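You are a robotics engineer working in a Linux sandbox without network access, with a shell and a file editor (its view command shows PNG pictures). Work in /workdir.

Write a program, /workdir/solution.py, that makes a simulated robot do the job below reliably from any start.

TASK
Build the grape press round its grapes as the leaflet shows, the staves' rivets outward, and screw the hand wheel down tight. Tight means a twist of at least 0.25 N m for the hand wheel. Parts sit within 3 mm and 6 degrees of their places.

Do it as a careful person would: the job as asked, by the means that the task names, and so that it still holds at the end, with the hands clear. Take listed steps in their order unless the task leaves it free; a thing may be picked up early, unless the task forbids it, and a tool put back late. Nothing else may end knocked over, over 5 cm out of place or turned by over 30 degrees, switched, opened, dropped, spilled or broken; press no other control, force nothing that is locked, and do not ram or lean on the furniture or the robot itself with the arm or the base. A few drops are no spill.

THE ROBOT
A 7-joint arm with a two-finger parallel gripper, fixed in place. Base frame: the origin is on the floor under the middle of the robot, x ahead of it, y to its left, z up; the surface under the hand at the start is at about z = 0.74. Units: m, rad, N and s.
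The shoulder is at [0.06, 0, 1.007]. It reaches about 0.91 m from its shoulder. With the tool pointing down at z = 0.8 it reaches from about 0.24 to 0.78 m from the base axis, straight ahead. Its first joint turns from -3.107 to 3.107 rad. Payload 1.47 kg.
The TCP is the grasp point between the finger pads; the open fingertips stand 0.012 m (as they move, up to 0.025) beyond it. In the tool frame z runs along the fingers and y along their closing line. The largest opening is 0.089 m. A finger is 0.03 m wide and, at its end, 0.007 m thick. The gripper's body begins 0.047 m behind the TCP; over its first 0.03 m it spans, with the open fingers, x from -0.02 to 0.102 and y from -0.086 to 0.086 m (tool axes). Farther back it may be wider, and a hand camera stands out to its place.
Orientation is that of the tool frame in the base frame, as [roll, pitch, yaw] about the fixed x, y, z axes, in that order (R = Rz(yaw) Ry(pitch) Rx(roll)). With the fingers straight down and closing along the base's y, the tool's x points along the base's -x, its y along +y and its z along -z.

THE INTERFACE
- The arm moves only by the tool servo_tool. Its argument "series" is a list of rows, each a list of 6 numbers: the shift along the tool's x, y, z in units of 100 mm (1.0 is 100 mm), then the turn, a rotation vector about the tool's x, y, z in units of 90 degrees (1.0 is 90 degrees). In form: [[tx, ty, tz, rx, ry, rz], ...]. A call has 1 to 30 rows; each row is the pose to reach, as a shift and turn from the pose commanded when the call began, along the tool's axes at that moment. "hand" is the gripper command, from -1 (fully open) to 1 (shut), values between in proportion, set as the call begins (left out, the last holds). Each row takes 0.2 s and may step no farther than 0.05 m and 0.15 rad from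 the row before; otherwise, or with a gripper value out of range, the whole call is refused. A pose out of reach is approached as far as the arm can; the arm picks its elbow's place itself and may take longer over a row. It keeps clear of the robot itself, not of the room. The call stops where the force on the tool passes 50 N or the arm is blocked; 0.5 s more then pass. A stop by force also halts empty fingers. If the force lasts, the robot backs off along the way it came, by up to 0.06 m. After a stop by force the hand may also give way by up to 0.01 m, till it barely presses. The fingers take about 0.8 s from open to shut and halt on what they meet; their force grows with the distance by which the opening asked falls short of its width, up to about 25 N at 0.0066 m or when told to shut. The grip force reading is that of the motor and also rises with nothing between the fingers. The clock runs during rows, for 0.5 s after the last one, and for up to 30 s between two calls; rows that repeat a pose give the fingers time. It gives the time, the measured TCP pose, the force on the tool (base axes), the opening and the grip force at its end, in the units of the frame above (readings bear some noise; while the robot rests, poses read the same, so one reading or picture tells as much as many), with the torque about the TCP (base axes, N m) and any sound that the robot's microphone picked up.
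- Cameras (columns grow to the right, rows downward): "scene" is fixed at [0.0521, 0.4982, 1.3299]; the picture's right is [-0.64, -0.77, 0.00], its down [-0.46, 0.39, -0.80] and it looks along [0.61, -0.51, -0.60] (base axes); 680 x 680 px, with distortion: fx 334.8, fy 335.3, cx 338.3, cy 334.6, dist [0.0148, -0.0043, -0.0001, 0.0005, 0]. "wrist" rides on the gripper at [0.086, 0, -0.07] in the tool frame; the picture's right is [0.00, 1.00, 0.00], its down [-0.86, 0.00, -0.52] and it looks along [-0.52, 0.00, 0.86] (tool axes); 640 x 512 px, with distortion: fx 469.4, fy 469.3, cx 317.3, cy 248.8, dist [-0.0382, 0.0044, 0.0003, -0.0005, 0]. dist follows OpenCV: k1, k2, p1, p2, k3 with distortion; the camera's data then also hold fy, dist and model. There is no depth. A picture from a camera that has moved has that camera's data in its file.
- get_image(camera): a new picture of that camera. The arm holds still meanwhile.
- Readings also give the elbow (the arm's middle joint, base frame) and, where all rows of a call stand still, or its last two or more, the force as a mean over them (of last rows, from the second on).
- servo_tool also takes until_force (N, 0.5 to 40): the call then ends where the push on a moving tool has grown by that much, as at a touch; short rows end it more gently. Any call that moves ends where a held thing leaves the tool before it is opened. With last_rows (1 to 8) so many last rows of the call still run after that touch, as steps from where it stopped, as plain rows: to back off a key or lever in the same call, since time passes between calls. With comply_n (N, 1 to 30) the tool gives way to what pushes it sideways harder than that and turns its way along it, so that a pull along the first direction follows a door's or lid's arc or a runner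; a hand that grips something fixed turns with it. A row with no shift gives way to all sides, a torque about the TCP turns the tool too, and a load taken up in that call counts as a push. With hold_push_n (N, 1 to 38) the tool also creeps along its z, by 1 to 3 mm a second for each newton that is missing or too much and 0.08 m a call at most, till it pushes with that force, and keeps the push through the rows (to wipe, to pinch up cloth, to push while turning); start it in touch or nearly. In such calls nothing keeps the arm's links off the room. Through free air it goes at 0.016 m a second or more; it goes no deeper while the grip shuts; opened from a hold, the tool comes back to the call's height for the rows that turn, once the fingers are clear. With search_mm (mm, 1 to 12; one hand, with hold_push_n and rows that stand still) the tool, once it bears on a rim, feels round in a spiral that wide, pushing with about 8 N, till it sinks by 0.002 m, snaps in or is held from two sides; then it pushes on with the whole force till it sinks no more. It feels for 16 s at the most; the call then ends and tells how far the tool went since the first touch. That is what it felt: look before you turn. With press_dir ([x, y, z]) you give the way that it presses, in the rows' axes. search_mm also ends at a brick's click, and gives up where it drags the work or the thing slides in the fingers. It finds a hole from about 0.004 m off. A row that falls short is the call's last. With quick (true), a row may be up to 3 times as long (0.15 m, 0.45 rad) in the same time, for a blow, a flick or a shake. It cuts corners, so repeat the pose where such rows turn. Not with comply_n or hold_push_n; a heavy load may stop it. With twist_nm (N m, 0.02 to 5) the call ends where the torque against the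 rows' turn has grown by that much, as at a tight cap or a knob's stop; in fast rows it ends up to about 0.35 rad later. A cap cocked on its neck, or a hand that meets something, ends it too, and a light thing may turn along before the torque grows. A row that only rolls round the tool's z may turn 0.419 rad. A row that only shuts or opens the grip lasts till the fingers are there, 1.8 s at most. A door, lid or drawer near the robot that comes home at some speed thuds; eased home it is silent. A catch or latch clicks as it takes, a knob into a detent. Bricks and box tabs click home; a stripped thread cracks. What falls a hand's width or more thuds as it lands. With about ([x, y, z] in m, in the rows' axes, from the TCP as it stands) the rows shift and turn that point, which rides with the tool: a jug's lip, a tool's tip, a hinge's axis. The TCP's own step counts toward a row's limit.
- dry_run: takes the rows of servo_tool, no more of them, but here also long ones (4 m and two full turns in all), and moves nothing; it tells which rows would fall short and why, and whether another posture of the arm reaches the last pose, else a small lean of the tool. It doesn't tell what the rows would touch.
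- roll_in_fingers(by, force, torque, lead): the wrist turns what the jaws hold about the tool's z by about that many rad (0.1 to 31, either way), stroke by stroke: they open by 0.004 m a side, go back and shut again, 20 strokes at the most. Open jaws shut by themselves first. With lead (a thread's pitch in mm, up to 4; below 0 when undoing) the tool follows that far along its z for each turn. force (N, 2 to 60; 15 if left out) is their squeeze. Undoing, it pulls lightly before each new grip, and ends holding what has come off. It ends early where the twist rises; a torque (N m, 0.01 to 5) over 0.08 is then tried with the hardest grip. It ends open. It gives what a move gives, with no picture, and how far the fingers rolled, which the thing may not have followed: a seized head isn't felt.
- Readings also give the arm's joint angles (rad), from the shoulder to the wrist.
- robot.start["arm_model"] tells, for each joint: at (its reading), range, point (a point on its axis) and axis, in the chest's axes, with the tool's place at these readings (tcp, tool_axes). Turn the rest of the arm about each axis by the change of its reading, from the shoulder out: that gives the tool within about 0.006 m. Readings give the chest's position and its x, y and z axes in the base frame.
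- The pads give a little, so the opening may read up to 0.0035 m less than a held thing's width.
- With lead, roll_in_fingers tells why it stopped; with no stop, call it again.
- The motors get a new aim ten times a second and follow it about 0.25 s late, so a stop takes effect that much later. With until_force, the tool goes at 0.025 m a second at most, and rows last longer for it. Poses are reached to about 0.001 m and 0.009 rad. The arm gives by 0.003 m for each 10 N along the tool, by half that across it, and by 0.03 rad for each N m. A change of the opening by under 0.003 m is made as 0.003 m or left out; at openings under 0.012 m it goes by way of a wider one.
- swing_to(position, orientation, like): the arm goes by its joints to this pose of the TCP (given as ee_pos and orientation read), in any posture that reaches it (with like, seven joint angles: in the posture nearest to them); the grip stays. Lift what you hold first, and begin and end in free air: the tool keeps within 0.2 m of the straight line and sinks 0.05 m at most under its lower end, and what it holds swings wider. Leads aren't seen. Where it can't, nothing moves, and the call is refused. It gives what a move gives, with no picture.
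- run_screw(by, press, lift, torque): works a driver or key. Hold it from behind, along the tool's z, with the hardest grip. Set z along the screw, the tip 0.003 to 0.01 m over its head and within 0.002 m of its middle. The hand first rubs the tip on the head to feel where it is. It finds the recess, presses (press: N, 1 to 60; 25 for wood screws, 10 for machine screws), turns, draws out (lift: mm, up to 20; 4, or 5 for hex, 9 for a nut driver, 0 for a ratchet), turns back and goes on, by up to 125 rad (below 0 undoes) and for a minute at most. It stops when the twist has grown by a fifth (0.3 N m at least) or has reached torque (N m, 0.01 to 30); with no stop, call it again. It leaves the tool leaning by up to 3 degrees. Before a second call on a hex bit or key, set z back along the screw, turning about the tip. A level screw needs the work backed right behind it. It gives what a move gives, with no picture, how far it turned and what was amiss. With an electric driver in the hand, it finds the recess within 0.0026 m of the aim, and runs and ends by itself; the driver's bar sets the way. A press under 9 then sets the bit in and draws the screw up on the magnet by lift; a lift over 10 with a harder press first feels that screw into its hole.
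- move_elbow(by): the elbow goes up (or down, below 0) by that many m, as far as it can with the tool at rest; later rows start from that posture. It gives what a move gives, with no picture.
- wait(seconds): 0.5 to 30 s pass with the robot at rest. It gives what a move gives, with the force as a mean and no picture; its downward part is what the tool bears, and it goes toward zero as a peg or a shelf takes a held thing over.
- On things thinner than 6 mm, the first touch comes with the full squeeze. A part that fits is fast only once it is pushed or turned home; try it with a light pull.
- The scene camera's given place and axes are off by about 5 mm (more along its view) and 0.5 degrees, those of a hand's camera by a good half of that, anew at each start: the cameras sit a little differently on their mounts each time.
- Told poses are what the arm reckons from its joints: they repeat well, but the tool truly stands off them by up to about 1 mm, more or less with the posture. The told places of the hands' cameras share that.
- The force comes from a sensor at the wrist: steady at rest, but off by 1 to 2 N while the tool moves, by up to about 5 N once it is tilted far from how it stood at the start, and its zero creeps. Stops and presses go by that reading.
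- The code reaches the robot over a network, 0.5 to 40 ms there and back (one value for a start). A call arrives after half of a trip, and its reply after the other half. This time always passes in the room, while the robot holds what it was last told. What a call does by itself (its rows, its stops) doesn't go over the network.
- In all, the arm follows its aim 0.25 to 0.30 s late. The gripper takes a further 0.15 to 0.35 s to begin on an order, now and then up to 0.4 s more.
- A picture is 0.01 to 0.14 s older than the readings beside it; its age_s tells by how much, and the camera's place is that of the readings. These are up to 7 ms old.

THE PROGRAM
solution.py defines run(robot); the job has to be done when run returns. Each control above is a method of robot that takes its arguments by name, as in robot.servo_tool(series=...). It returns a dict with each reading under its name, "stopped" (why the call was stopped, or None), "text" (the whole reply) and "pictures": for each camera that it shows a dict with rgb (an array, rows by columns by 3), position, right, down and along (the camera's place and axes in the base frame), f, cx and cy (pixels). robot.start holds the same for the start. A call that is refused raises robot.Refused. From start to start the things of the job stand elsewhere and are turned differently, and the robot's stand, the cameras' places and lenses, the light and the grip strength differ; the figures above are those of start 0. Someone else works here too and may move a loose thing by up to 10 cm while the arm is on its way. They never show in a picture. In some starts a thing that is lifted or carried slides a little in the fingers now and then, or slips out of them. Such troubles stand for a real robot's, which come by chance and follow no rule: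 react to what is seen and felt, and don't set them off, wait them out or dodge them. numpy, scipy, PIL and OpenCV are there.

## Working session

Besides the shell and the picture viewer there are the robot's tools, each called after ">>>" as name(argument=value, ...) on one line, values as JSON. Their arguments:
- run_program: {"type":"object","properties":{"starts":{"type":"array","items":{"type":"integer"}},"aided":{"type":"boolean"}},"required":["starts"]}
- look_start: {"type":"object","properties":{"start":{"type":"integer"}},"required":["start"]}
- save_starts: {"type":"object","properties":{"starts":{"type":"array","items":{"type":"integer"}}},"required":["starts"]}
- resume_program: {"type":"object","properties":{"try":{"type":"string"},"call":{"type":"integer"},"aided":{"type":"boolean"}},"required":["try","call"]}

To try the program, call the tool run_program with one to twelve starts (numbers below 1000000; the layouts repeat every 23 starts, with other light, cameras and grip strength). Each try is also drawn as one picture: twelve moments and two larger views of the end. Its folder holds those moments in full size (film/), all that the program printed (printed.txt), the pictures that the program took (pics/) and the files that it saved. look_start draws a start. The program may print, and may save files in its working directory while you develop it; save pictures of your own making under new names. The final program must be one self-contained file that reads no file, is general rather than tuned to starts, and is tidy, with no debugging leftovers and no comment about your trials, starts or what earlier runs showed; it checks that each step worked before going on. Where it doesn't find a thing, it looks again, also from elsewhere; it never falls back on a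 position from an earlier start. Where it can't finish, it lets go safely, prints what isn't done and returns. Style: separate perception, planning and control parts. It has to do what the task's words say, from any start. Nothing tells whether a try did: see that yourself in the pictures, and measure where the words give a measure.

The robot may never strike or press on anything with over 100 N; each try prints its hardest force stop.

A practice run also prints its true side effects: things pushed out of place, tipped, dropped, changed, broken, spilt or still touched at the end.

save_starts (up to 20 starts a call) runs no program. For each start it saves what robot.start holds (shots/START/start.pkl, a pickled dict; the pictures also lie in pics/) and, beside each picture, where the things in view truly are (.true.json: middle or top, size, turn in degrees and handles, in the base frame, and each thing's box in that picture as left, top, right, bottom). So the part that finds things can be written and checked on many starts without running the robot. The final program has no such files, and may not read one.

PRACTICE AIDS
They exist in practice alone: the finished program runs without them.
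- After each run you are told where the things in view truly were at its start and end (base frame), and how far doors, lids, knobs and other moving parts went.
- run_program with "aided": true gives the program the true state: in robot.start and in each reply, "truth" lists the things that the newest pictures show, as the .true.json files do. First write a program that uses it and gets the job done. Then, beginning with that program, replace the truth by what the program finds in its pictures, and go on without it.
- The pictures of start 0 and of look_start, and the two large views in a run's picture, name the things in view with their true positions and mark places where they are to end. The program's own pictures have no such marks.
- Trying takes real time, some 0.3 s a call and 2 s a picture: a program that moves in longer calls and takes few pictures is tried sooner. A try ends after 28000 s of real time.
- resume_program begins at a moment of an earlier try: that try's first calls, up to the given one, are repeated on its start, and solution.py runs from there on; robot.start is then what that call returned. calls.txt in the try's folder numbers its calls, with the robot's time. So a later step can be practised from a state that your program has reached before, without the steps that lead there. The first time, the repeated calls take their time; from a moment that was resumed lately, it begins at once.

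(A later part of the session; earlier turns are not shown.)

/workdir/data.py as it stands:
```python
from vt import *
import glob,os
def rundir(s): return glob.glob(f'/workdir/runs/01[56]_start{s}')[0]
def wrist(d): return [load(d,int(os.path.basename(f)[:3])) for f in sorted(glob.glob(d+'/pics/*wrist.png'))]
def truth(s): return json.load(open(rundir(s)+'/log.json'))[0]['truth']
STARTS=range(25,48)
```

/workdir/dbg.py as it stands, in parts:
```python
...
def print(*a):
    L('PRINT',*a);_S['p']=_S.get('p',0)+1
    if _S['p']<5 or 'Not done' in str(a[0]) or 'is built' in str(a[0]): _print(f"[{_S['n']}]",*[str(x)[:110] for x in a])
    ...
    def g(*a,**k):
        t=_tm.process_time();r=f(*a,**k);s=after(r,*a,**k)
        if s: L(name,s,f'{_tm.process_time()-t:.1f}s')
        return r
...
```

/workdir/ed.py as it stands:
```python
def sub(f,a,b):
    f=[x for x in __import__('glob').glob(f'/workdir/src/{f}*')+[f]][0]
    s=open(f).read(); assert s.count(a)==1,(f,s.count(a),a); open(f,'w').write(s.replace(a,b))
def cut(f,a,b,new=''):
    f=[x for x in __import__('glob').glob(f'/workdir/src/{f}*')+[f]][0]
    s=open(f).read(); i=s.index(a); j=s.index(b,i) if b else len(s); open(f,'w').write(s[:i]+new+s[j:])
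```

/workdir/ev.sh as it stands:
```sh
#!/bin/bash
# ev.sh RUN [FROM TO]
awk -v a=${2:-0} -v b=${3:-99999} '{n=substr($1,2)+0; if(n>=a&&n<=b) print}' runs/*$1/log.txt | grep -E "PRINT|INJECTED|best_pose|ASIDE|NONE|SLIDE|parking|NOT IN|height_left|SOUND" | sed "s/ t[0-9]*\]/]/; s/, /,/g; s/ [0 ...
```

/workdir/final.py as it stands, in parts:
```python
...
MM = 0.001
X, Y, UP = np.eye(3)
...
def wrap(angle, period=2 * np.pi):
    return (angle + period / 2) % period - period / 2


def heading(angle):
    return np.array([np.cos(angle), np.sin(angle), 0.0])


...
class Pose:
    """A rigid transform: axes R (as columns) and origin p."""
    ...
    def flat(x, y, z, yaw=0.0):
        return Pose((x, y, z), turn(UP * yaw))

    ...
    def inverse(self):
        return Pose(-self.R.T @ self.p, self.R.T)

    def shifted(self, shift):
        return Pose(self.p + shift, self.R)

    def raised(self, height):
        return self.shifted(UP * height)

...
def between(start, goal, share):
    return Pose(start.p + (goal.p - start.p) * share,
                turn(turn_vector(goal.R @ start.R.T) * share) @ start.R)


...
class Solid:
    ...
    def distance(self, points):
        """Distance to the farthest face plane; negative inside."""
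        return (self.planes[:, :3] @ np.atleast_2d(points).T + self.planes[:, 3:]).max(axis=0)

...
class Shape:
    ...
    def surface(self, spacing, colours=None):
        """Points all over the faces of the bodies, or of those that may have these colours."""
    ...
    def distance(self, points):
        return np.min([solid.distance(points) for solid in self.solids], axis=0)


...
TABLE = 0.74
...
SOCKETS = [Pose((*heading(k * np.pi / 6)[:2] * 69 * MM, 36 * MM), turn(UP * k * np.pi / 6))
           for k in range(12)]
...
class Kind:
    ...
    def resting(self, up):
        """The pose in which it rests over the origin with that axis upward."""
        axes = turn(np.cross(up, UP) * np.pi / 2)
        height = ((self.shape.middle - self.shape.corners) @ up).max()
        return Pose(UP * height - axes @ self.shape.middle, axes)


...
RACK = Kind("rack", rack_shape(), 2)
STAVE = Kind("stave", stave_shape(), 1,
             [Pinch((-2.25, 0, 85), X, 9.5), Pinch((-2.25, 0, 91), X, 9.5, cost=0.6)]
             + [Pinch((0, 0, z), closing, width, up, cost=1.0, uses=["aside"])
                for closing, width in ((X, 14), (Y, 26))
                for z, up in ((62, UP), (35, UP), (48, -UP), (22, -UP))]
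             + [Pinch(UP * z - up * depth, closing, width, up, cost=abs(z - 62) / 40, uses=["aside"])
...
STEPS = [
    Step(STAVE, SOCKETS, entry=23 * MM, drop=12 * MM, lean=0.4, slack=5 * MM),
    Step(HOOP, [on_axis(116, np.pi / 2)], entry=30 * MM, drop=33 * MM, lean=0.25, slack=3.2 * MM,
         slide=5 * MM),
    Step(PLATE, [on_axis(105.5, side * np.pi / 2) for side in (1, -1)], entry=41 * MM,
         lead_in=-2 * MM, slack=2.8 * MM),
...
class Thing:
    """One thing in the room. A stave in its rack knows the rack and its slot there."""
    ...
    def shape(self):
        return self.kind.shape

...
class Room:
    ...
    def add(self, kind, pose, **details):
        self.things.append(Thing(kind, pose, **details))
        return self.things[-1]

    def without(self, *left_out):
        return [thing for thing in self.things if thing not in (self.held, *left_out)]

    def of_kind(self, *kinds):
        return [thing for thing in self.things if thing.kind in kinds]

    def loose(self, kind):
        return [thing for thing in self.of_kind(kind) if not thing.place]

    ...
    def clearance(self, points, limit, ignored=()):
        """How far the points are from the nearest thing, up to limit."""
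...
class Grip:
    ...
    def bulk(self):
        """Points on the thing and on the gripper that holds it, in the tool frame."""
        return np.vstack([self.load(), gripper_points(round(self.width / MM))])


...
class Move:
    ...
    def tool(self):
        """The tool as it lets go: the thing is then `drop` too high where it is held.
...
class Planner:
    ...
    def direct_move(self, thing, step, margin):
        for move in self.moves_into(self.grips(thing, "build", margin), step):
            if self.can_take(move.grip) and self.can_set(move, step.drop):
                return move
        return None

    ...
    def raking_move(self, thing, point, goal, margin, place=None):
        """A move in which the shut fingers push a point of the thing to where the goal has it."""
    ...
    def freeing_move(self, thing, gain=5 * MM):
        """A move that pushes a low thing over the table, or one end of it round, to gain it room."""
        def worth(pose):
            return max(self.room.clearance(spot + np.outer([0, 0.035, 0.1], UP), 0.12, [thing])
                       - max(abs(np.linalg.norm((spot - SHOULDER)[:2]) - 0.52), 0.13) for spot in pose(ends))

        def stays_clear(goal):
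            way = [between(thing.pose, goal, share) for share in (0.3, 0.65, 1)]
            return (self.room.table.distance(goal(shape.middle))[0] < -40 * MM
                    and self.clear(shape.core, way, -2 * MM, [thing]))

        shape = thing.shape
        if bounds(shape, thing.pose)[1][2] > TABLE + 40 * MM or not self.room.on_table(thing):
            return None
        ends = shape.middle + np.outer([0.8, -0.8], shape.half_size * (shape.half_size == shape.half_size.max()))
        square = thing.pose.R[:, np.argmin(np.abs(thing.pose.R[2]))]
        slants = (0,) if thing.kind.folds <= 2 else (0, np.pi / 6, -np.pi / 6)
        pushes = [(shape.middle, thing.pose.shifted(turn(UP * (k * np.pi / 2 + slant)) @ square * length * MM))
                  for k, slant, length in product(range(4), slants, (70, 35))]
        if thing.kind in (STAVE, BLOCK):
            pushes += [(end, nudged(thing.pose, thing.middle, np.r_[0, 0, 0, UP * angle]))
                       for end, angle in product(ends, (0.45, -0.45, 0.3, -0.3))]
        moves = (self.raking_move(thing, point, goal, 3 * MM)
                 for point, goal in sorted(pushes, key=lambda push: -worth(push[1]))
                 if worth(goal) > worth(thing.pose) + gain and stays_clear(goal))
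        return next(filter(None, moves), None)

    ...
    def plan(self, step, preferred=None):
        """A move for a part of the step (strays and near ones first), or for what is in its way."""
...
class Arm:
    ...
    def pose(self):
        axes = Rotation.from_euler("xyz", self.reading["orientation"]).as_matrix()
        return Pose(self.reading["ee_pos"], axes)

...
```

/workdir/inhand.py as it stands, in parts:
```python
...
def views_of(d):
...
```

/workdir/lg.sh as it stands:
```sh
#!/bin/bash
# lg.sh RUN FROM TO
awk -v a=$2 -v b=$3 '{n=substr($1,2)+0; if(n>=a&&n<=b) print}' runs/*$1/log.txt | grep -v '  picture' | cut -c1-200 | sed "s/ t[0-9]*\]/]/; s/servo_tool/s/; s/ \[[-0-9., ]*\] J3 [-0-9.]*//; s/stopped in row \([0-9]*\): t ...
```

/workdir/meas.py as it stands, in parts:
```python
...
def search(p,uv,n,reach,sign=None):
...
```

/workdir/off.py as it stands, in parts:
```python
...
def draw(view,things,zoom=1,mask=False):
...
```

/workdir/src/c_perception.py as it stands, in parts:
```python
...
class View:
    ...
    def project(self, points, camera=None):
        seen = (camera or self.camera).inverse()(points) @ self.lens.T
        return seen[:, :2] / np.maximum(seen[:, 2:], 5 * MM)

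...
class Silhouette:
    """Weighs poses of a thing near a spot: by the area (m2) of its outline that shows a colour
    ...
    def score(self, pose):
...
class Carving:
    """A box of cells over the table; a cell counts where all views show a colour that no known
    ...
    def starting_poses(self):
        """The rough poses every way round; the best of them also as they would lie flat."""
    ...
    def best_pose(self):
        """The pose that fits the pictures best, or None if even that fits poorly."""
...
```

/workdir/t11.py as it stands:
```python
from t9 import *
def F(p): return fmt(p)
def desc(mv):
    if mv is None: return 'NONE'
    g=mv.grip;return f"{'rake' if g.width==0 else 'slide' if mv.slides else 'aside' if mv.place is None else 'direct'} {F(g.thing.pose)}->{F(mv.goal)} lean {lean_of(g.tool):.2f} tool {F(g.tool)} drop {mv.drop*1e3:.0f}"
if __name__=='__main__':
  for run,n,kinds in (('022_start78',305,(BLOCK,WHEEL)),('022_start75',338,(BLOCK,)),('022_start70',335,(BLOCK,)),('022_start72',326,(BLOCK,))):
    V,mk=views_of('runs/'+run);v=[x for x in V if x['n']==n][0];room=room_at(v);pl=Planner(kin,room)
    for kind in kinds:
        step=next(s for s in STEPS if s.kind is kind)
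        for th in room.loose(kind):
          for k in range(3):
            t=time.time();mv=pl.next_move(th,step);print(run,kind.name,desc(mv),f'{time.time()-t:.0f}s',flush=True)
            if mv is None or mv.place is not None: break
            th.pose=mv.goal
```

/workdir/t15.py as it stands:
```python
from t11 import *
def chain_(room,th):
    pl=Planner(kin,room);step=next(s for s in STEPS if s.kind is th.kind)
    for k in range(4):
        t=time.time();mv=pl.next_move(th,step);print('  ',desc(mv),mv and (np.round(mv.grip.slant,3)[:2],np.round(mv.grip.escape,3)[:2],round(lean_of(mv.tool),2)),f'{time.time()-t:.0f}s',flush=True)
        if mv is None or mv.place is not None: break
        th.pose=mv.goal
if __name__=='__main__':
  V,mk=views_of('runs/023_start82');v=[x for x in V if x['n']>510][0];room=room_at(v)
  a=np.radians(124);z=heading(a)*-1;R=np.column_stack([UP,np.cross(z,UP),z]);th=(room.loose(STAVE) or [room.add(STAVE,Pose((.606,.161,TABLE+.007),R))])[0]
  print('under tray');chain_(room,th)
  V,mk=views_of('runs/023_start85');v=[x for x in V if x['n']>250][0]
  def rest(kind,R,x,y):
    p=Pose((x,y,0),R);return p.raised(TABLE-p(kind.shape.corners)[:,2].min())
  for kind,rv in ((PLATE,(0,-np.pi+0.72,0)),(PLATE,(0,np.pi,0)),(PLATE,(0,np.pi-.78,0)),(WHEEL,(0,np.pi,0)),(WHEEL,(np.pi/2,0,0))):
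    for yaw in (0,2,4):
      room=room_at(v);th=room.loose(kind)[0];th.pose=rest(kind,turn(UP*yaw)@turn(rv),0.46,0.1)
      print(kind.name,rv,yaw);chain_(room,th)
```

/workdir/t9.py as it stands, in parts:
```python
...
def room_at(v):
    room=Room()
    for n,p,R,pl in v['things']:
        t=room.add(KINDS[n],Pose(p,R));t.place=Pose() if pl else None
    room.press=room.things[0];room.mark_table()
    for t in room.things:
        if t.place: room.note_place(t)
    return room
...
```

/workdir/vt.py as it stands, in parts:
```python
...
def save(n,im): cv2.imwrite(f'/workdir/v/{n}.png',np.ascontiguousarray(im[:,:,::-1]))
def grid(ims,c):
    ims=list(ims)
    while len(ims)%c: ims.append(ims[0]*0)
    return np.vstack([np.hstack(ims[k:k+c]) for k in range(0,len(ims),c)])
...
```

```bash
cd /workdir && cat inhand.py off.py | head -80; ./lg.sh 025_start94 62 86 | head -50; ./lg.sh 025_start86 455 474 | head -40
```

```text
from off import *
import sys
def views_of(d):
    V=pickle.load(open(d+'/views.pkl','rb'))
    fs=sorted(glob.glob(d+'/pics/*wrist.png'))
    ns=[int(os.path.basename(f).split('_')[0]) for f in fs]
    assert len(ns)>=len(V),(len(ns),len(V))
    ns=ns[-len(V):]
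    for v,n in zip(V,ns): v['file']=n
    white=V[-1]['white'];mount=Pose(*V[-1]['mount'])
    def mk(v): return View(load(d,v['file']),white,mount,Pose(*v['tool']),v['opening'])
    return V,mk
if __name__=='__main__':
    d=sys.argv[1];V,mk=views_of(d);ims=[]
    H=[v for v in V if 'hold' in v]
    for k in map(int,sys.argv[2:]):
        v=H[k];view=mk(v);name,hp,hR,w,rp,rR=v['hold']
        im=draw(view,[Thing(KINDS[name],view.tool*Pose(rp,rR).inverse())],2)
        ims.append(im[240:840,440:840])
    save('a',grid(ims,len(ims)))
from data import *
import time,pickle
for f in ('a_geometry','b_parts','c_perception','d_kinematics','e_planning'): exec(compile(open(f'/workdir/src/{f}.py').read(),f,'exec'))
def mkview(p,white,mount=Pose(),opening=0.0887):
    told=Pose(p['position'],turn(turn_vector(np.column_stack([p['right'],p['down'],p['along']]))))
    return View(p,white,mount,told*Pose(CAMERA_MOUNT.p,turn(turn_vector(CAMERA_MOUNT.R))).inverse(),opening)
def draw(view,things,zoom=1,mask=False):
    im=np.ascontiguousarray(np.clip(view.rgb*150,0,255).astype(np.uint8))
    if zoom!=1: im=cv2.resize(im,None,fx=zoom,fy=zoom,interpolation=cv2.INTER_CUBIC)
    for t in things:
        if len(t.shape.edges):
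            P=t.pose(t.shape.edges[:,0]);P=P[view.shows(P,things)]
        else: P=t.pose(t.shape.corners)
        for u in (view.project(P)+.5)*zoom-.5: cv2.circle(im,tuple(np.clip(u,-9,9999).round().astype(int).tolist()),1 if zoom>1 or not len(t.shape.edges) else 0,(0,255,0),-1)
    return im
def fmt(p): return f'({p.p[0]*1000:.1f},{p.p[1]*1000:.1f},{(p.p[2]-TABLE)*1000:.1f},{np.degrees(p.yaw):.1f})'
KINDS={k.name:k for k in list(globals().values()) if isinstance(k,Kind)};FULL_RACK=KINDS['full rack']=Kind('full rack',rack_shape(RACK_SLOTS),1,colours=['dark wood','oak'])
def world(s):
    white,mp,mR,K=pickle.load(open(f'/workdir/v/world{s}.pkl','rb'))
    return white,Pose(mp,mR),[Thing(KINDS[n],Pose(p,R)) for n,p,R in K]
[62] s 7 {} (537.7,-154.0,279.2,0.2,t0.1) w0.0 F [0.1,-0.2,-0.1] stopped in row 7: the held thing left the tool; the commanded pose is now the measured one
[62] PRINT stave: the part left the fingers
[63] s 3 {h0.66} (537.7,-154.0,279.2,0.3,t0.1) w14.9 F [0.0,-0.1,-0.3] 
[64] s 6 {} (537.8,-153.9,339.4,0.2,t0.1) w14.9 F [-0.3,-0.1,-0.1] 
[65] s 8 {h-1.0} (511.5,-148.3,339.0,-18.0,t28.6) w88.8 F [0.0,-0.2,-0.1] 
[66] s 3 {} (512.0,-149.7,286.8,-18.2,t28.6) w88.8 F [0.2,-0.2,0.0] 
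[68] s 18 {h-1.0} (564.4,-66.0,286.5,73.5,t0.4) w88.8 F [-0.2,-0.2,-0.2] 
[69] s 2 {} (564.1,-67.5,269.2,73.4,t0.3) w88.8 F [-0.1,-0.2,0.0] 
[71] s 2 {} (563.9,-67.2,283.4,73.4,t0.3) w88.8 F [-0.1,-0.2,-0.1] 
[72] s 9 {h-1.0} (514.2,-116.1,284.3,119.2,t11.2) w88.8 F [0.0,0.1,-0.3] 
[74] s 22 {h-1.0} (600.6,-178.0,284.1,-18.1,t6.8) w88.8 F [0.1,-0.2,-0.2] 
[75] s 2 {} (600.8,-178.1,278.3,-18.6,t6.9) w88.8 F [0.0,-0.1,-0.1] 
[77] s 14 {h-1.0} (504.5,-245.9,278.2,-109.9,t0.3) w88.8 F [-0.2,0.1,-0.2] 
[78] s 2 {} (505.0,-245.9,269.3,-109.9,t0.5) w88.8 F [-0.1,-0.2,-0.1] 
[80] s 5 {} (504.6,-246.5,429.9,-109.9,t0.5) w88.8 F [-0.2,-0.1,-0.2] 
[81] s 15 {h-1.0} (524.4,-255.9,429.6,-28.9,t23.2) w88.8 F [0.1,0.1,-0.2] 
[82] swing_to 0 {} (523.4,-256.5,429.9,-29.2,t22.8) w88.8 F [0.1,-0.1,-0.1] 
[83] s 22 {h-1.0} (494.2,-177.0,429.7,-155.6,t11.3) w88.8 F [0.0,-0.1,-0.2] 
[84] s 5 {} (493.7,-176.0,283.2,-155.6,t11.7) w88.8 F [0.1,-0.1,-0.2] 
[85] rivets_seen 0.00
[85] rivets_seen -0.04
[85] best_pose stave (538.1,-156.4,122.4,-90.1,t0.5) up [-0.01,0.01,-1.0] | truth oak stave d[-0.2,2.0,0.4] yaw -89.0 tilt 0
[85] note_place stave NOT IN PLACE
[85] next_move stave from (538.1,-156.4,122.4,-90.1,t0.5) lean 0.54 roll 0.3 open 32 to (513.9,353.8,13.0,-60.0,t90.0) drop 0 ASIDE
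[86] s 25 {h0.28} (558.3,-156.3,283.1,0.3,t30.8) w31.6 F [-0.1,0.2,-0.3] 
[455] next_move stave NONE
[455] parking_move stave NONE
[455] parking_move stave NONE
[455] parking_move stave NONE
[455] parking_move stave NONE
[456] s 4 {} (663.7,0.1,345.5,89.9,t1.1) w14.9 F [0.7,0.2,-0.7] 
[457] s 18 {h-1.0} (538.1,-57.3,346.7,-6.9,t28.5) w88.8 F [0.8,0.0,-0.2] 
[459] s 18 {h-1.0} (573.4,35.0,347.2,85.2,t0.1) w88.8 F [0.9,0.1,-0.3] 
[460] s 2 {} (573.0,33.7,328.5,84.6,t0.1) w88.8 F [0.9,0.1,-0.4] 
[462] s 2 {} (572.6,33.8,342.7,84.6,t0.1) w88.8 F [0.8,0.2,-0.1] 
[463] s 9 {h-1.0} (534.0,-24.3,343.1,130.6,t11.4) w88.8 F [0.6,0.1,-0.4] 
[465] s 22 {h-1.0} (630.9,-68.0,342.6,-6.7,t6.7) w88.8 F [1.0,0.5,-0.3] 
[466] s 2 {} (631.1,-67.9,338.8,-6.6,t6.7) w88.8 F [0.7,0.1,-0.1] 
[468] s 14 {h-1.0} (550.3,-153.6,338.8,-98.6,t0.1) w88.8 F [0.9,-0.1,-0.2] 
[469] s 2 {} (550.5,-153.3,329.4,-98.5,t0.1) w88.8 F [0.6,0.1,-0.2] 
[471] s 2 {} (550.3,-153.0,343.6,-98.5,t0.1) w88.8 F [0.8,0.1,-0.4] 
[472] s 9 {h-1.0} (526.2,-87.5,343.0,-144.2,t11.2) w88.8 F [0.6,-0.2,-0.5] 
[473] rivets_seen -0.04
[473] rivets_seen 0.00
[473] best_pose stave (567.2,-56.3,139.3,59.3,t4.8) up [-0.08,0.0,-1.0] | truth oak stave d[-0.1,-0.3,-6.5] yaw -120.0 tilt 0
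[473] colour_seen stave 0.76
[473] note_place stave NOT IN PLACE
[473] PRINT stave: no grip was found
[473] next_move stave NONE
[473] parking_move stave NONE
[473] parking_move stave NONE
[473] parking_move stave NONE
[473] parking_move stave NONE
[474] s 2 {} (526.3,-87.6,346.4,-144.1,t11.2) w88.8 F [1.0,-0.1,-0.4] 
```

```bash
cd /workdir && cat > t18.py <<'EOF'
from t11 import *
run,a,b,name=sys.argv[1],int(sys.argv[2]),int(sys.argv[3]),sys.argv[4]
V,mk=views_of('runs/'+run);vs=[v for v in V if a<=v['n']<=b];room=room_at(vs[-1]);views=[mk(v) for v in vs];kind=KINDS[name]
known=room.things;spot=np.array([float(x) for x in sys.argv[5:8]])*MM+UP*TABLE
ob=Silhouette.best
def best(self,finds,*a,**k):
    sc=np.array([self.score(p) for p,_ in finds]);area=sc.max()
    for i in np.argsort(-(np.array([f for _,f in finds])+2*sc/area))[:8]: print(F(finds[i][0]),finds[i][0].R[2].round(2),f'fit {finds[i][1]:.2f} score {sc[i]*1e6:.0f}')
    return ob(self,finds,*a,**k)
Silhouette.best=best
cv=Carving(views,known,kind,spot,2*kind.shape.radius+15*MM,3*MM)
print([(F(p),p.R[2].round(2).tolist()) for p in cv.starting_poses()[:12]])
p=cv.best_pose();print(p and (F(p),p.R[2].round(2)))
ims=[]
for v in views:
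    im=draw(v,[Thing(kind,p)],2);c=(v.project(p(kind.shape.middle)[None])[0]*2).astype(int);c=np.clip(c,200,[1080,824]);ims.append(im[c[1]-200:c[1]+200,c[0]-200:c[0]+200])
save('a',grid(ims,3))
EOF
OMP_NUM_THREADS=1 timeout 300 python3 t18.py 025_start86 456 473 stave 565 -60 90; OMP_NUM_THREADS=1 timeout 300 python3 t18.py 025_start94 63 85 stave 538 -156 67
```

```text
[('(565.3,-62.4,110.0,-119.5)', [0.0, -0.0, -1.0]), ('(565.3,-62.5,0.0,-119.5)', [0.0, 0.0, 1.0]), ('(565.3,-62.5,0.0,60.5)', [-0.0, -0.0, 1.0]), ('(565.3,-62.4,110.0,60.5)', [-0.0, 0.0, -1.0]), ('(565.3,-62.4,110.0,150.5)', [-0.0, -0.0, -1.0]), ('(565.3,-62.5,0.0,150.5)', [-0.0, 0.0, 1.0]), ('(565.3,-62.5,0.0,-29.5)', [0.0, -0.0, 1.0]), ('(565.3,-62.4,110.0,-29.5)', [0.0, 0.0, -1.0]), ('(566.7,-57.0,144.6,-119.6)', [0.1, -0.03, -0.99]), ('(563.9,-67.9,35.1,-119.6)', [0.1, 0.03, 0.99]), ('(563.9,-67.9,35.1,60.4)', [-0.1, -0.03, 0.99]), ('(566.7,-57.0,144.6,60.4)', [-0.1, 0.03, -0.99])]
(567.1,-56.2,139.4,-120.6) [ 0.08 -0.01 -1.  ] fit 0.57 score 554
(565.3,-60.9,36.5,-120.9) [-0.    0.01  1.  ] fit 0.54 score 529
(565.1,-60.7,36.8,-121.2) [-0.    0.01  1.  ] fit 0.53 score 528
(567.1,-56.2,139.4,59.4) [-0.09  0.01 -1.  ] fit 0.57 score 508
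(564.7,-60.4,38.0,-122.5) [-0. -0.  1.] fit 0.40 score 528
(565.0,-59.6,122.9,-120.6) [ 0.02 -0.01 -1.  ] fit 0.55 score 482
(563.5,-64.7,36.6,63.6) [-0.12 -0.01  0.99] fit 0.52 score 488
(564.8,-58.0,42.2,-127.5) [-0.   -0.02  1.  ] fit 0.32 score 543
('(567.1,-56.2,139.3,59.4)', array([-0.08,  0.01, -1.  ]))
[('(536.9,-153.9,0.0,-100.4)', [-0.0, -0.0, 1.0]), ('(536.9,-153.9,110.0,-100.4)', [-0.0, 0.0, -1.0]), ('(536.9,-153.9,110.0,79.6)', [0.0, -0.0, -1.0]), ('(536.9,-153.9,0.0,79.6)', [0.0, 0.0, 1.0]), ('(536.9,-153.9,0.0,-10.4)', [-0.0, 0.0, 1.0]), ('(536.9,-153.9,110.0,-10.4)', [-0.0, -0.0, -1.0]), ('(536.9,-153.9,110.0,169.6)', [0.0, 0.0, -1.0]), ('(536.9,-153.9,0.0,169.6)', [0.0, -0.0, 1.0]), ('(536.9,-152.9,21.1,-100.4)', [-0.02, -0.0, 1.0]), ('(536.9,-155.0,131.1,-100.4)', [-0.02, 0.0, -1.0]), ('(536.9,-155.0,131.1,79.6)', [0.02, -0.0, -1.0]), ('(536.9,-152.9,21.1,79.6)', [0.02, 0.0, 1.0])]
(538.1,-156.4,122.3,-89.9) [-0.01  0.   -1.  ] fit 0.67 score 802
(537.3,-156.1,13.2,-89.2) [-0.   -0.01  1.  ] fit 0.61 score 821
(537.3,-156.0,13.1,-89.2) [-0.01 -0.01  1.  ] fit 0.61 score 820
(537.4,-156.1,13.4,-89.2) [-0.   -0.01  1.  ] fit 0.59 score 820
(538.2,-156.4,122.4,-90.0) [-0.01  0.01 -1.  ] fit 0.64 score 799
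(537.0,-156.0,13.0,-89.3) [-0.01 -0.02  1.  ] fit 0.59 score 819
(538.1,-156.4,122.3,90.1) [ 0.01 -0.   -1.  ] fit 0.66 score 789
(538.1,-156.4,122.4,89.9) [ 0.01 -0.01 -1.  ] fit 0.63 score 789
('(538.1,-156.4,122.3,-89.9)', array([-0.01,  0.  , -1.  ]))
```

```bash
cd /workdir && cat t10.py; ./ev.sh 025_start91 | head -24; grep picture runs/025_start91/log.txt | awk '{print $1}' | tail -9 | tr '\n' ' '
```

```text
from inhand import *
d='runs/'+sys.argv[1];V,mk=views_of(d);ims=[]
for n in map(int,sys.argv[2:]):
    v=min(V,key=lambda v:abs(v['n']-n));view=mk(v);ims.append(draw(view,[Thing(KINDS[a],Pose(b,c)) for a,b,c,_ in v['things']]))
save('a',grid(ims,min(3,len(ims))))
[139] INJECTED DROP stave (592.8,-100.0,285.4,-12.0,t0.2)
[139] PRINT stave: injected drop
[159] best_pose stave (616.3,-91.9,7.0,41.3,t90.0) | T d[1.1,0.0,0.0] yaw -167.0 tilt 90
[159] note_place stave NOT IN PLACE
[159] stave NONE
[260] best_pose stave (616.5,-92.1,7.0,-61.8,t90.0) | T d[1.3,-0.0,0.0] yaw -167.0 tilt 90
[260] note_place stave NOT IN PLACE
[260] PRINT stave: no grip was found
[260] stave NONE
[284] best_pose stave (616.4,-92.3,7.0,-41.4,t90.0) | T d[1.1,0.1,0.0] yaw -167.0 tilt 90
[284] note_place stave NOT IN PLACE
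[284] PRINT stave: no grip was found
[284] stave NONE
[308] best_pose stave (616.4,-92.2,7.0,-63.4,t90.0) | T d[1.2,-0.1,0.0] yaw -167.0 tilt 90
[308] note_place stave NOT IN PLACE
[308] PRINT stave: no grip was found
[308] stave NONE
[332] best_pose stave (616.4,-92.0,7.0,-72.7,t90.0) | T d[1.2,0.1,0.0] yaw -167.0 tilt 90
[332] note_place stave NOT IN PLACE
[332] PRINT stave: no grip was found
[332] stave NONE
[356] best_pose stave (616.5,-92.2,7.0,-43.9,t90.0) | T d[1.2,0.1,0.0] yaw -167.0 tilt 90
[356] note_place stave NOT IN PLACE
[356] PRINT stave: no grip was found
[545 [548 [551 [557 [560 [563 [566 [569 [572 
```

```bash
cd /workdir && OMP_NUM_THREADS=1 python3 t10.py 025_start91 557 560 563 569
```

```text
(no output)
```

View /workdir/v/a.png

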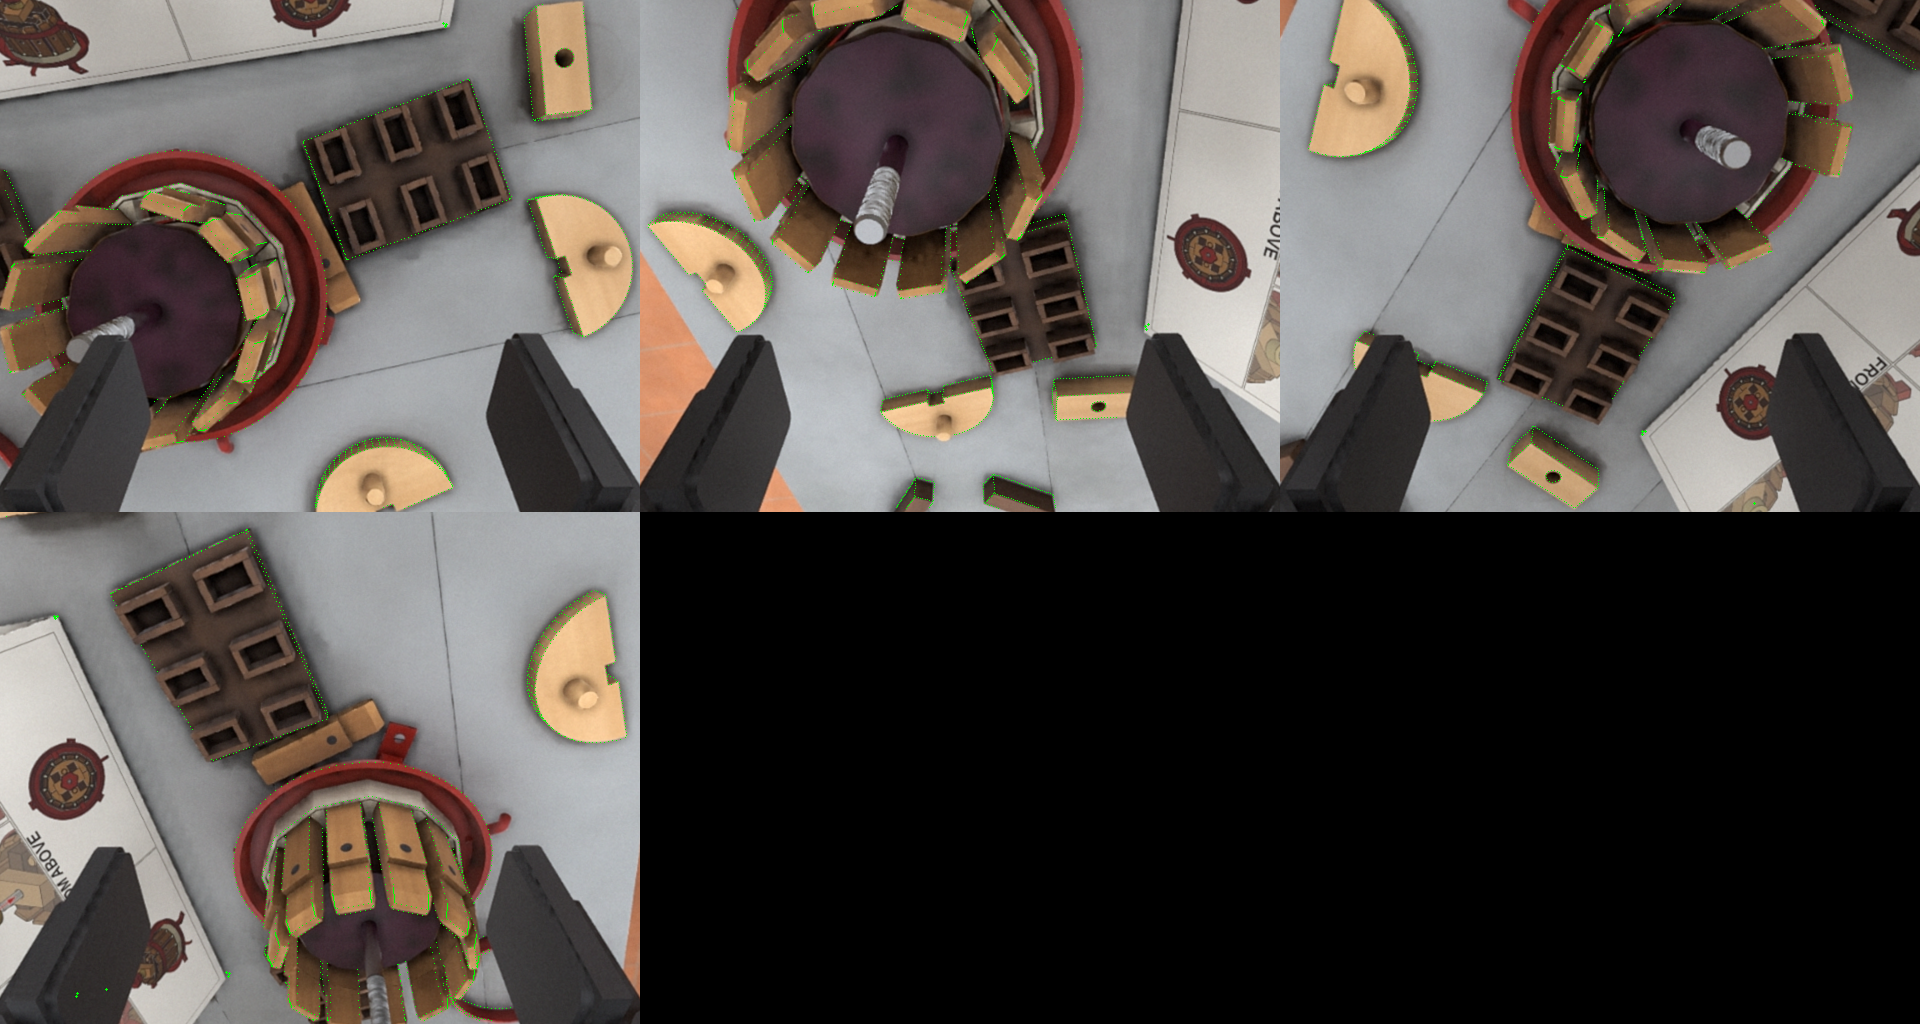

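```bash
cd /workdir && cp -r src /tmp/src_bak6 && cat > t19.py <<'EOF'
from t15 import *
def case91():
    V,mk=views_of('runs/025_start91');v=[x for x in V if x['n']>=557][0];room=room_at(v)
    a=np.radians(-167);z=heading(a);R=np.column_stack([UP,np.cross(z,UP),z]);return room,room.add(STAVE,Pose((.6164,-.0922,TABLE+.007),R))
def case82():
    V,mk=views_of('runs/023_start82');v=[x for x in V if x['n']>510][0];room=room_at(v)
    a=np.radians(124);z=heading(a)*-1;R=np.column_stack([UP,np.cross(z,UP),z]);return room,(room.loose(STAVE) or [room.add(STAVE,Pose((.606,.161,TABLE+.007),R))])[0]
if __name__=='__main__':
  for case in (case91,case82):
    room,th=case();pl=Planner(kin,room);print(F(room.press.pose),th.middle,pl.room.clearance(th.pose(th.shape.core),0.1,[th]))
    for sgn in (1,-1):
      for L in (10,20,35,70):
        goal=th.pose.shifted(th.pose.R[:,2]*sgn*L*MM);t=time.time()
        cl=min(room.clearance(between(th.pose,goal,s)(th.shape.core),0.1,[th]) for s in (.3,.65,1))
        for margin in (3*MM,1*MM):
            mv=pl.raking_move(th,th.shape.middle,goal,margin);print(sgn,L,margin,f'{cl*1e3:.1f}',desc(mv),f'{time.time()-t:.0f}s',flush=True)
            if mv: break
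EOF
OMP_NUM_THREADS=1 timeout 550 python3 t19.py
```

```text
(551.2,0.7,0.0,0.0) [ 0.5628 -0.1046  0.747 ] 0.007480348168405353
1 10 0.003 1.8 NONE 1s
1 10 0.001 1.8 NONE 1s
1 20 0.003 1.8 NONE 1s
1 20 0.001 1.8 NONE 1s
1 35 0.003 1.8 NONE 1s
1 35 0.001 1.8 NONE 1s
1 70 0.003 1.8 NONE 1s
1 70 0.001 1.8 NONE 1s
-1 10 0.003 7.3 rake (616.4,-92.2,7.0,0.0)->(626.1,-90.0,7.0,0.0) lean 0.38 tool (501.7,-130.2,34.1,133.0) drop 0 0s
-1 20 0.003 7.3 rake (616.4,-92.2,7.0,0.0)->(635.9,-87.7,7.0,0.0) lean 0.80 tool (504.5,-135.9,33.7,103.0) drop 0 0s
-1 35 0.003 7.3 NONE 0s
-1 35 0.001 7.3 NONE 1s
-1 70 0.003 7.5 NONE 0s
-1 70 0.001 7.5 NONE 1s
(553.7,51.0,0.0,0.1) [0.6368 0.1154 0.747 ] 0.007020538305406717
1 10 0.003 0.9 rake (606.0,161.0,7.0,0.0)->(611.6,152.7,7.0,0.0) lean 0.52 tool (608.7,178.6,34.5,4.0) drop 0 0s
1 20 0.003 -1.3 rake (606.0,161.0,7.0,0.0)->(617.2,144.4,7.0,0.0) lean 0.38 tool (616.9,179.2,34.1,4.0) drop 0 0s
1 35 0.003 -1.5 rake (606.0,161.0,7.0,0.0)->(625.6,132.0,7.0,0.0) lean 0.38 tool (615.9,181.5,34.1,34.0) drop 0 0s
1 70 0.003 -2.4 NONE 1s
1 70 0.001 -2.4 rake (606.0,161.0,7.0,0.0)->(645.1,103.0,7.0,0.0) lean 0.38 tool (617.0,179.9,34.1,34.0) drop 0 1s
-1 10 0.003 7.3 NONE 0s
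-1 10 0.001 7.3 NONE 1s
-1 20 0.003 7.5 NONE 0s
-1 20 0.001 7.5 NONE 1s
-1 35 0.003 7.5 NONE 0s
-1 35 0.001 7.5 NONE 1s
-1 70 0.003 -1.3 NONE 0s
-1 70 0.001 -1.3 NONE 1s
```

```bash
cd /workdir && python3 - <<'EOF'
from ed import *
sub('e_',"product(range(4), slants, (70, 35))","product(range(4), slants, (70, 35, 20))")
EOF
cat > t20.py <<'EOF'
from t15 import *
seed=int(sys.argv[1]);N=int(sys.argv[2]);rng=np.random.default_rng(seed)
rooms={}
def base(s):
    if s not in rooms: V,mk=views_of(f'runs/025_start{s}');rooms[s]=[v for v in V if len(v['things'])>20][0]
    room=room_at(rooms[s]);room.things=[t for t in room.things if t.kind is not STAVE]
    for p in SOCKETS[:11]: room.add(STAVE,room.press.pose*p).place=p
    return room
def solve(room,th,n=7):
    pl=Planner(kin,room);out=[]
    for k in range(n):
        mv=pl.plan(STEPS[0],th)
        if mv is None: return False,out
        out.append(('rake' if mv.grip.width==0 else 'take')+('' if mv.grip.thing is th else ':'+mv.grip.thing.kind.name))
        if mv.grip.width and mv.grip.thing is th: return True,out
        mv.grip.thing.pose=mv.goal
    return False,out
only=[int(x) for x in sys.argv[3:]]
for i in range(N):
    s=rng.choice([86,87,88,89,90,91,92,93,94,95,96]);room=base(s)
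    while True:
        rack=room.of_kind(RACK)[rng.integers(2)];d=rack.middle-room.press.middle
        a=np.arctan2(d[1],d[0])+rng.normal()*0.7;r=rng.uniform(.085,.16);up=STAVE.ups[rng.choice(4,p=(.35,.35,.15,.15))]
        pose=Pose.flat(*(room.press.pose.p+heading(a)*r),rng.uniform(0,7))*STAVE.resting(up)
        if room.clearance(pose(STAVE.shape.surface(3*MM)),0.01)>0: break
    if only and i not in only: continue
    t=time.time();th=room.add(STAVE,pose);ok,out=solve(room,th);alt=''
    if not ok and not only:
        th.pose=pose;room.things=[x for x in room.things if x.kind is not RACK];alt=solve(room,th)
    print(seed,i,s,f'r{r*1e3:.0f} a{np.degrees(a):.0f} rel{np.degrees(wrap(np.arctan2(pose.R[1,2],pose.R[0,2])-a,np.pi)):.0f}',up.round().astype(int).tolist(),ok,out,alt,f'{time.time()-t:.0f}s',flush=True)
EOF
(OMP_NUM_THREADS=1 timeout 560 python3 t20.py 1 60 > v/mc1.txt 2>&1 &) ; OMP_NUM_THREADS=1 timeout 560 python3 t20.py 2 60 > v/mc2.txt 2>&1; sleep 3; cat v/mc1.txt v/mc2.txt | grep -c .; cat v/mc1.txt v/mc2.txt | grep -v "True \['take'\]"
```

```text
42
1 0 91 r95 a92 rel-11 [-1, 0, 0] False ['rake', 'rake', 'rake'] (False, ['rake', 'rake', 'rake', 'rake', 'rake', 'rake', 'rake']) 115s
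1 2 93 r94 a-60 rel12 [-1, 0, 0] False ['rake', 'rake', 'rake', 'rake', 'rake', 'rake', 'rake'] (False, ['rake', 'rake', 'rake', 'rake', 'rake', 'rake', 'rake']) 114s
1 3 89 r99 a-42 rel25 [1, 0, 0] False ['rake', 'rake', 'rake', 'rake', 'rake', 'rake', 'rake'] (False, ['rake', 'rake', 'rake', 'rake', 'rake', 'rake', 'rake']) 55s
1 4 93 r120 a77 rel-74 [1, 0, 0] True ['rake', 'take']  3s
1 8 92 r132 a-163 rel-86 [-1, 0, 0] True ['rake', 'take']  2s
1 9 91 r90 a64 rel62 [1, 0, 0] False [] (False, ['rake']) 40s
1 12 91 r86 a67 rel-37 [-1, 0, 0] False ['rake'] (False, ['rake', 'rake', 'rake', 'rake', 'rake', 'rake', 'rake']) 90s
1 15 96 r101 a48 rel-42 [-1, 0, 0] False ['rake', 'rake', 'rake', 'rake', 'rake', 'rake', 'rake'] (True, ['take']) 47s
1 18 90 r94 a-174 rel1 [1, 0, 0] True ['rake', 'take:half plate', 'rake', 'take']  16s
2 0 95 r89 a52 rel31 [1, 0, 0] False ['rake', 'rake', 'rake', 'rake', 'rake', 'rake', 'rake'] (False, ['rake', 'rake', 'rake', 'rake', 'rake', 'rake', 'rake']) 121s
2 1 94 r117 a54 rel-64 [-1, 0, 0] False ['rake', 'rake', 'rake', 'rake', 'rake', 'rake', 'rake'] (True, ['rake', 'take']) 39s
2 3 87 r88 a-65 rel77 [1, 0, 0] False ['rake'] (False, ['rake']) 65s
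2 7 90 r104 a38 rel-70 [-1, 0, 0] False ['take:washer', 'take:washer', 'take:washer', 'take:washer', 'take:washer', 'take:washer', 'take:washer'] (False, ['take:washer', 'take:washer', 'take:washer', 'take:washer', 'take:washer', 'take:washer', 'take:washer']) 68s
2 12 95 r103 a88 rel30 [1, 0, 0] False ['rake', 'rake', 'rake', 'rake', 'rake', 'rake', 'rake'] (True, ['take']) 42s
2 13 88 r106 a30 rel-32 [-1, 0, 0] False ['rake', 'rake', 'rake', 'rake', 'rake', 'rake', 'rake'] (True, ['take']) 28s
2 17 89 r90 a-179 rel-71 [1, 0, 0] False ['take:half plate'] (False, []) 50s
2 18 89 r103 a39 rel10 [1, 0, 0] False ['rake', 'rake', 'rake', 'rake', 'rake', 'rake', 'rake'] (False, ['rake', 'rake', 'rake', 'rake', 'rake', 'rake', 'rake']) 61s
2 20 89 r108 a97 rel12 [-1, 0, 0] False ['rake'] (True, ['take']) 17s
```

```bash
cd /workdir && cat > t21.py <<'EOF'
import re,glob,numpy as np
rows=[]
for f in sorted(glob.glob('runs/02[1-9]_*/log.txt')):
    L=open(f).read().split('\n');pp=None;arm=False
    for l in L:
        m=re.search(r'calibrate \(([-\d.]+),([-\d.]+)',l)
        if m: pp=np.array([float(m[1]),float(m[2])])
        if 'INJECTED DROP' in l or 'left the fingers' in l: arm='inj' if 'INJ' in l else 'nat'
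        m=re.search(r'best_pose (.*?) \(([-\d.]+),([-\d.]+),([-\d.]+),([-\d.]+),t([\d.]+)\) up \[(.*?)\]',l)
        if m and arm:
            p=np.array([float(m[2]),float(m[3])]);rows.append((m[1],arm,f.split('/')[1],round(np.linalg.norm(p-pp)),float(m[4]),float(m[6]),m[7]));arm=False
for r in sorted(rows,key=lambda r:(r[0],r[3])): print(*r)
EOF
python3 t21.py | cut -c1-80 | awk '{printf "%s | ", $0; if(NR%2==0) print ""}'
```

```text
cross block inj 023_start83 415 0.0 0.0 0.0, -0.0, 1.0 | dark block inj 023_start81 156 0.0 0.0 -0.0, 0.0, 1.0 | 
dark block nat 023_start83 224 0.0 0.0 -0.0, 0.0, 1.0 | dark block nat 021_start71 225 0.0 0.0 -0.0, 0.0, 1.0 | 
dark block nat 021_start70 237 0.0 0.0 0.0, 0.0, 1.0 | dark block inj 023_start84 239 0.0 0.0 -0.0, -0.0, 1.0 | 
dark block inj 023_start83 287 0.0 0.0 0.0, -0.0, 1.0 | dark block nat 021_start69 390 0.0 0.0 -0.0, 0.0, 1.0 | 
dark block nat 021_start69 406 0.0 0.0 0.0, 0.0, 1.0 | dark block nat 021_start71 418 0.0 0.0 0.0, 0.0, 1.0 | 
half plate nat 021_start72 182 16.1 0.6 0.01, 0.0, -1.0 | half plate nat 021_start68 230 16.4 0.3 -0.0, 0.0, -1.0 | 
half plate inj 023_start83 279 0.0 0.0 0.0, -0.0, 1.0 | half plate nat 022_start75 352 0.0 0.0 -0.0, -0.0, 1.0 | 
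half plate nat 022_start70 431 0.0 0.0 -0.0, -0.0, 1.0 | hand wheel nat 023_start83 302 0.0 0.0 -0.0, -0.0, 1.0 | 
hoop inj 023_start83 276 0.0 0.0 0.0, 0.0, 1.0 | stave inj 025_start86 64 139.6 4.6 -0.08, 0.0, -1.0 | 
stave inj 025_start95 76 58.9 0.1 -0.0, 0.0, 1.0 | stave inj 025_start87 83 140.4 5.1 -0.07, 0.05, -1.0 | 
stave inj 025_start89 95 46.3 30.5 0.47, 0.2, 0.86 | stave inj 025_start93 99 11.5 86.9 -1.0, 0.02, -0.05 | 
stave inj 023_start82 107 61.2 71.5 -0.93, -0.19, -0.32 | stave inj 025_start91 113 7.0 90.0 1.0, -0.0, 0.0 | 
stave nat 021_start70 120 0.0 0.0 -0.0, -0.0, 1.0 | stave inj 025_start87 120 7.0 90.0 -1.0, -0.0, -0.0 | 
stave nat 023_start82 122 7.0 90.0 -1.0, -0.0, 0.0 | stave inj 025_start96 130 35.3 89.7 -1.0, -0.03, -0.0 | 
stave inj 025_start90 136 11.9 0.3 0.0, 0.01, 1.0 | stave inj 025_start93 137 0.0 0.0 0.0, -0.0, 1.0 | 
stave inj 025_start86 138 7.0 90.0 1.0, 0.0, -0.0 | stave inj 025_start90 138 121.4 1.2 0.0, 0.02, -1.0 | 
stave nat 025_start86 139 7.0 90.0 1.0, -0.0, -0.0 | stave inj 025_start93 139 7.0 90.0 1.0, -0.0, -0.0 | 
stave inj 025_start88 148 13.3 0.4 -0.0, -0.01, 1.0 | stave inj 025_start88 152 54.4 66.9 0.01, 0.92, -0.39 | 
stave inj 025_start90 153 22.6 29.0 0.0, 0.49, 0.87 | stave inj 025_start87 159 7.0 90.0 -1.0, 0.0, 0.0 | 
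stave inj 025_start96 160 7.0 90.0 1.0, -0.0, 0.0 | stave inj 025_start87 165 19.7 81.1 -0.99, 0.0, -0.16 | 
stave inj 025_start86 166 13.0 90.0 -0.0, 1.0, 0.0 | stave inj 025_start95 169 7.0 90.0 -1.0, 0.0, 0.0 | 
stave inj 025_start90 170 7.0 90.0 1.0, 0.0, 0.0 | stave inj 025_start94 171 13.0 90.0 0.0, -1.0, 0.0 | 
stave inj 025_start94 174 7.0 90.0 1.0, -0.0, 0.0 | stave inj 025_start94 185 13.8 89.2 0.55, -0.84, 0.01 | 
stave inj 025_start88 193 53.3 68.0 -0.01, 0.93, -0.37 | stave inj 025_start90 204 7.0 90.0 1.0, -0.0, 0.0 | 
stave inj 023_start82 205 41.7 90.0 0.01, 1.0, -0.0 | stave nat 025_start94 209 122.4 0.5 -0.01, 0.01, -1.0 | 
stave nat 021_start69 213 29.2 0.1 0.0, -0.0, 1.0 | stave nat 021_start71 214 13.6 0.2 0.0, -0.0, 1.0 | 
stave inj 023_start80 221 13.5 0.1 -0.0, -0.0, 1.0 | stave inj 025_start89 221 35.7 90.0 1.0, 0.0, -0.0 | 
stave inj 023_start82 231 7.0 90.0 1.0, 0.0, -0.0 | stave inj 025_start87 237 7.0 90.0 -1.0, 0.0, 0.0 | 
stave inj 025_start92 239 110.0 0.0 0.0, -0.0, -1.0 | stave inj 025_start92 249 50.0 62.1 -0.88, 0.0, -0.47 | 
stave inj 023_start83 254 43.4 67.1 -0.92, 0.06, -0.39 | stave inj 025_start95 270 7.0 90.0 1.0, -0.0, 0.0 | 
stave inj 025_start92 276 18.0 84.9 -0.96, -0.28, -0.09 | stave inj 025_start96 279 13.0 90.0 -0.0, -1.0, 0.0 | 
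stave inj 025_start93 287 23.7 84.6 -0.99, 0.12, 0.09 | stave inj 025_start89 296 7.0 90.0 -1.0, -0.0, -0.0 | 
stave inj 025_start93 307 13.0 90.0 0.0, 1.0, 0.0 | stave inj 025_start89 308 7.0 90.0 1.0, 0.0, 0.0 | 
stave inj 025_start89 315 7.0 90.0 1.0, 0.0, 0.0 | stave inj 025_start92 316 7.0 90.0 -1.0, -0.0, 0.0 | 
stave inj 023_start83 324 7.0 90.0 -1.0, 0.0, 0.0 | stave inj 025_start96 324 7.0 90.0 1.0, -0.0, 0.0 | 
stave inj 025_start92 325 0.0 0.0 0.0, 0.0, 1.0 | stave inj 025_start95 347 7.0 90.0 -1.0, -0.0, 0.0 | 
stave inj 025_start96 347 0.0 0.0 0.0, -0.0, 1.0 | stave inj 025_start95 352 13.3 88.8 0.88, 0.48, -0.02 | 
stave inj 025_start88 358 7.0 90.0 -1.0, 0.0, 0.0 | stave inj 025_start88 365 8.0 87.0 -0.99, 0.16, 0.05 | 
stave nat 025_start96 368 15.5 83.5 -0.99, 0.02, -0.11 | washer nat 023_start81 297 0.0 0.0 0.0, -0.0, 1.0 | 
washer inj 023_start81 298 0.0 0.0 -0.0, 0.0, 1.0 | washer nat 023_start81 376 0.0 0.0 -0.0, -0.0, 1.0 | 
washer nat 022_start69 385 0.0 0.0 0.0, 0.0, 1.0 | 
```

```bash
cd /workdir && grep -n "no clear path" runs/025_start*/log.txt | cut -c1-120 | head; N=$(grep "no clear path" runs/025_start86/log.txt | head -1 | sed 's/^\[\([0-9]*\).*/\1/'); ./lg.sh 025_start86 $((N-8)) $((N+6))
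```

```text
runs/025_start86/log.txt:125:[82 t160] PRINT stave: there is no clear path
runs/025_start86/log.txt:127:[82 t160] PRINT stave: there is no clear path
runs/025_start86/log.txt:163:[110 t209] PRINT stave: there is no clear path
runs/025_start86/log.txt:165:[110 t209] PRINT stave: there is no clear path
[74] s 3 {} (565.1,57.5,236.8,30.3,t1.3) w14.9 F [0.1,-0.1,0.3] 
[75] next_move stave from (621.0,115.9,12.0,118.9,t0.0) lean 0.00 roll 0.3 open 28 esc [0 0 0] to (633.7,59.2,36.0,60.0,t0.0) drop 0 
[76] s 3 {h0.38} (622.0,113.7,235.8,28.8,t0.2) w28.1 F [-0.3,0.1,0.4] 
[77] s 2 {} (621.4,114.0,191.6,28.8,t0.2) w28.1 F [0.1,-0.4,0.4] 
[78] near rack 0.65 d[0.0,0.0,0.0]r[0.0,0.0,0.0]
[78] refine rack (621.8,173.6,0.0,118.5,t0.0) fit 0.44 d[-0.4,-0.0,0.0]r[0.0,-0.0,-0.5]
[78] next_move stave from (620.1,115.9,12.0,118.5,t0.0) lean 0.00 roll 0.3 open 28 esc [0 0 0] to (633.7,59.2,36.0,60.0,t0.0) drop 0 
[79] s 2 {h0.38} (621.5,114.0,191.8,28.8,t0.1) w28.1 F [0.1,-0.2,0.3] 
[80] s 16 {uf5.0} (621.2,114.1,121.5,28.3,t0.1) w28.1 F [0.0,-0.1,0.4] 
[81] s 3 {h1.0} (621.2,114.5,122.6,28.3,t0.1) w8.9 F [0.0,0.4,0.6] 
[82] s 6 {uf15.0} (621.6,113.9,145.5,28.3,t0.1) w8.9 F [0.4,0.2,0.1] 
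[82] PRINT stave: there is no clear path
[82] parking_move stave (545.9,297.9,0.0,120.0,t0.0)
[82] PRINT stave: there is no clear path
[83] s 30 {uf5.0} (621.3,114.2,122.5,28.3,t0.0) w8.9 F [-0.1,-0.2,0.8] touch7
[84] s 3 {h0.66} (621.3,114.3,122.5,28.3,t0.0) w14.9 F [0.1,-0.1,0.4] 
[85] s 6 {} (621.3,114.3,182.9,28.3,t0.1) w14.9 F [0.1,-0.2,0.1] 
[86] s 4 {} (620.6,113.9,286.2,28.3,t0.1) w14.9 F [0.4,-0.4,0.3] 
[87] s 7 {h-1.0} (593.9,110.2,286.5,11.8,t28.6) w88.8 F [0.5,-0.2,0.4] 
```

```bash
cd /workdir && cat > /tmp/q.py <<'EOF'
import sys;sys.path.insert(0,'/workdir')
from t15 import *
V,mk=views_of('runs/025_start86');v=[x for x in V if x['n']==78][0];room=room_at(v);pl=Planner(kin,room)
th=min(room.of_kind(STAVE),key=lambda t:np.linalg.norm(t.pose.p[:2]-(.62,.116)));th.pose=Pose.flat(.6201,.1159,TABLE+.012,np.radians(118.5));th.rack=room.of_kind(RACK)[0]
mv=pl.direct_move(th,STEPS[0],4*MM);g=mv.grip;room.held=th;print(F(room.press.pose))
start=g.tool.raised(23*MM).shifted((.0004,-.0005,0))
for h in range(0,60,4):
    P=start.raised(h*MM)(g.bulk());print(h,[(t.kind.name,round(1e3*t.shape.distance(t.pose.inverse()(P)).min(),1)) for t in room.without() if t.shape.distance(t.pose.inverse()(P)).min()<0.006])
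EOF
OMP_NUM_THREADS=1 python3 /tmp/q.py
```

```text
(599.2,-0.6,0.0,0.0)
0 [('press', np.float64(-1.9))]
4 [('press', np.float64(-2.2))]
8 [('press', np.float64(-3.2))]
12 [('press', np.float64(-3.2))]
16 [('press', np.float64(0.4))]
20 [('press', np.float64(4.4))]
24 []
28 []
32 []
36 []
40 []
44 []
48 []
52 []
56 []
```

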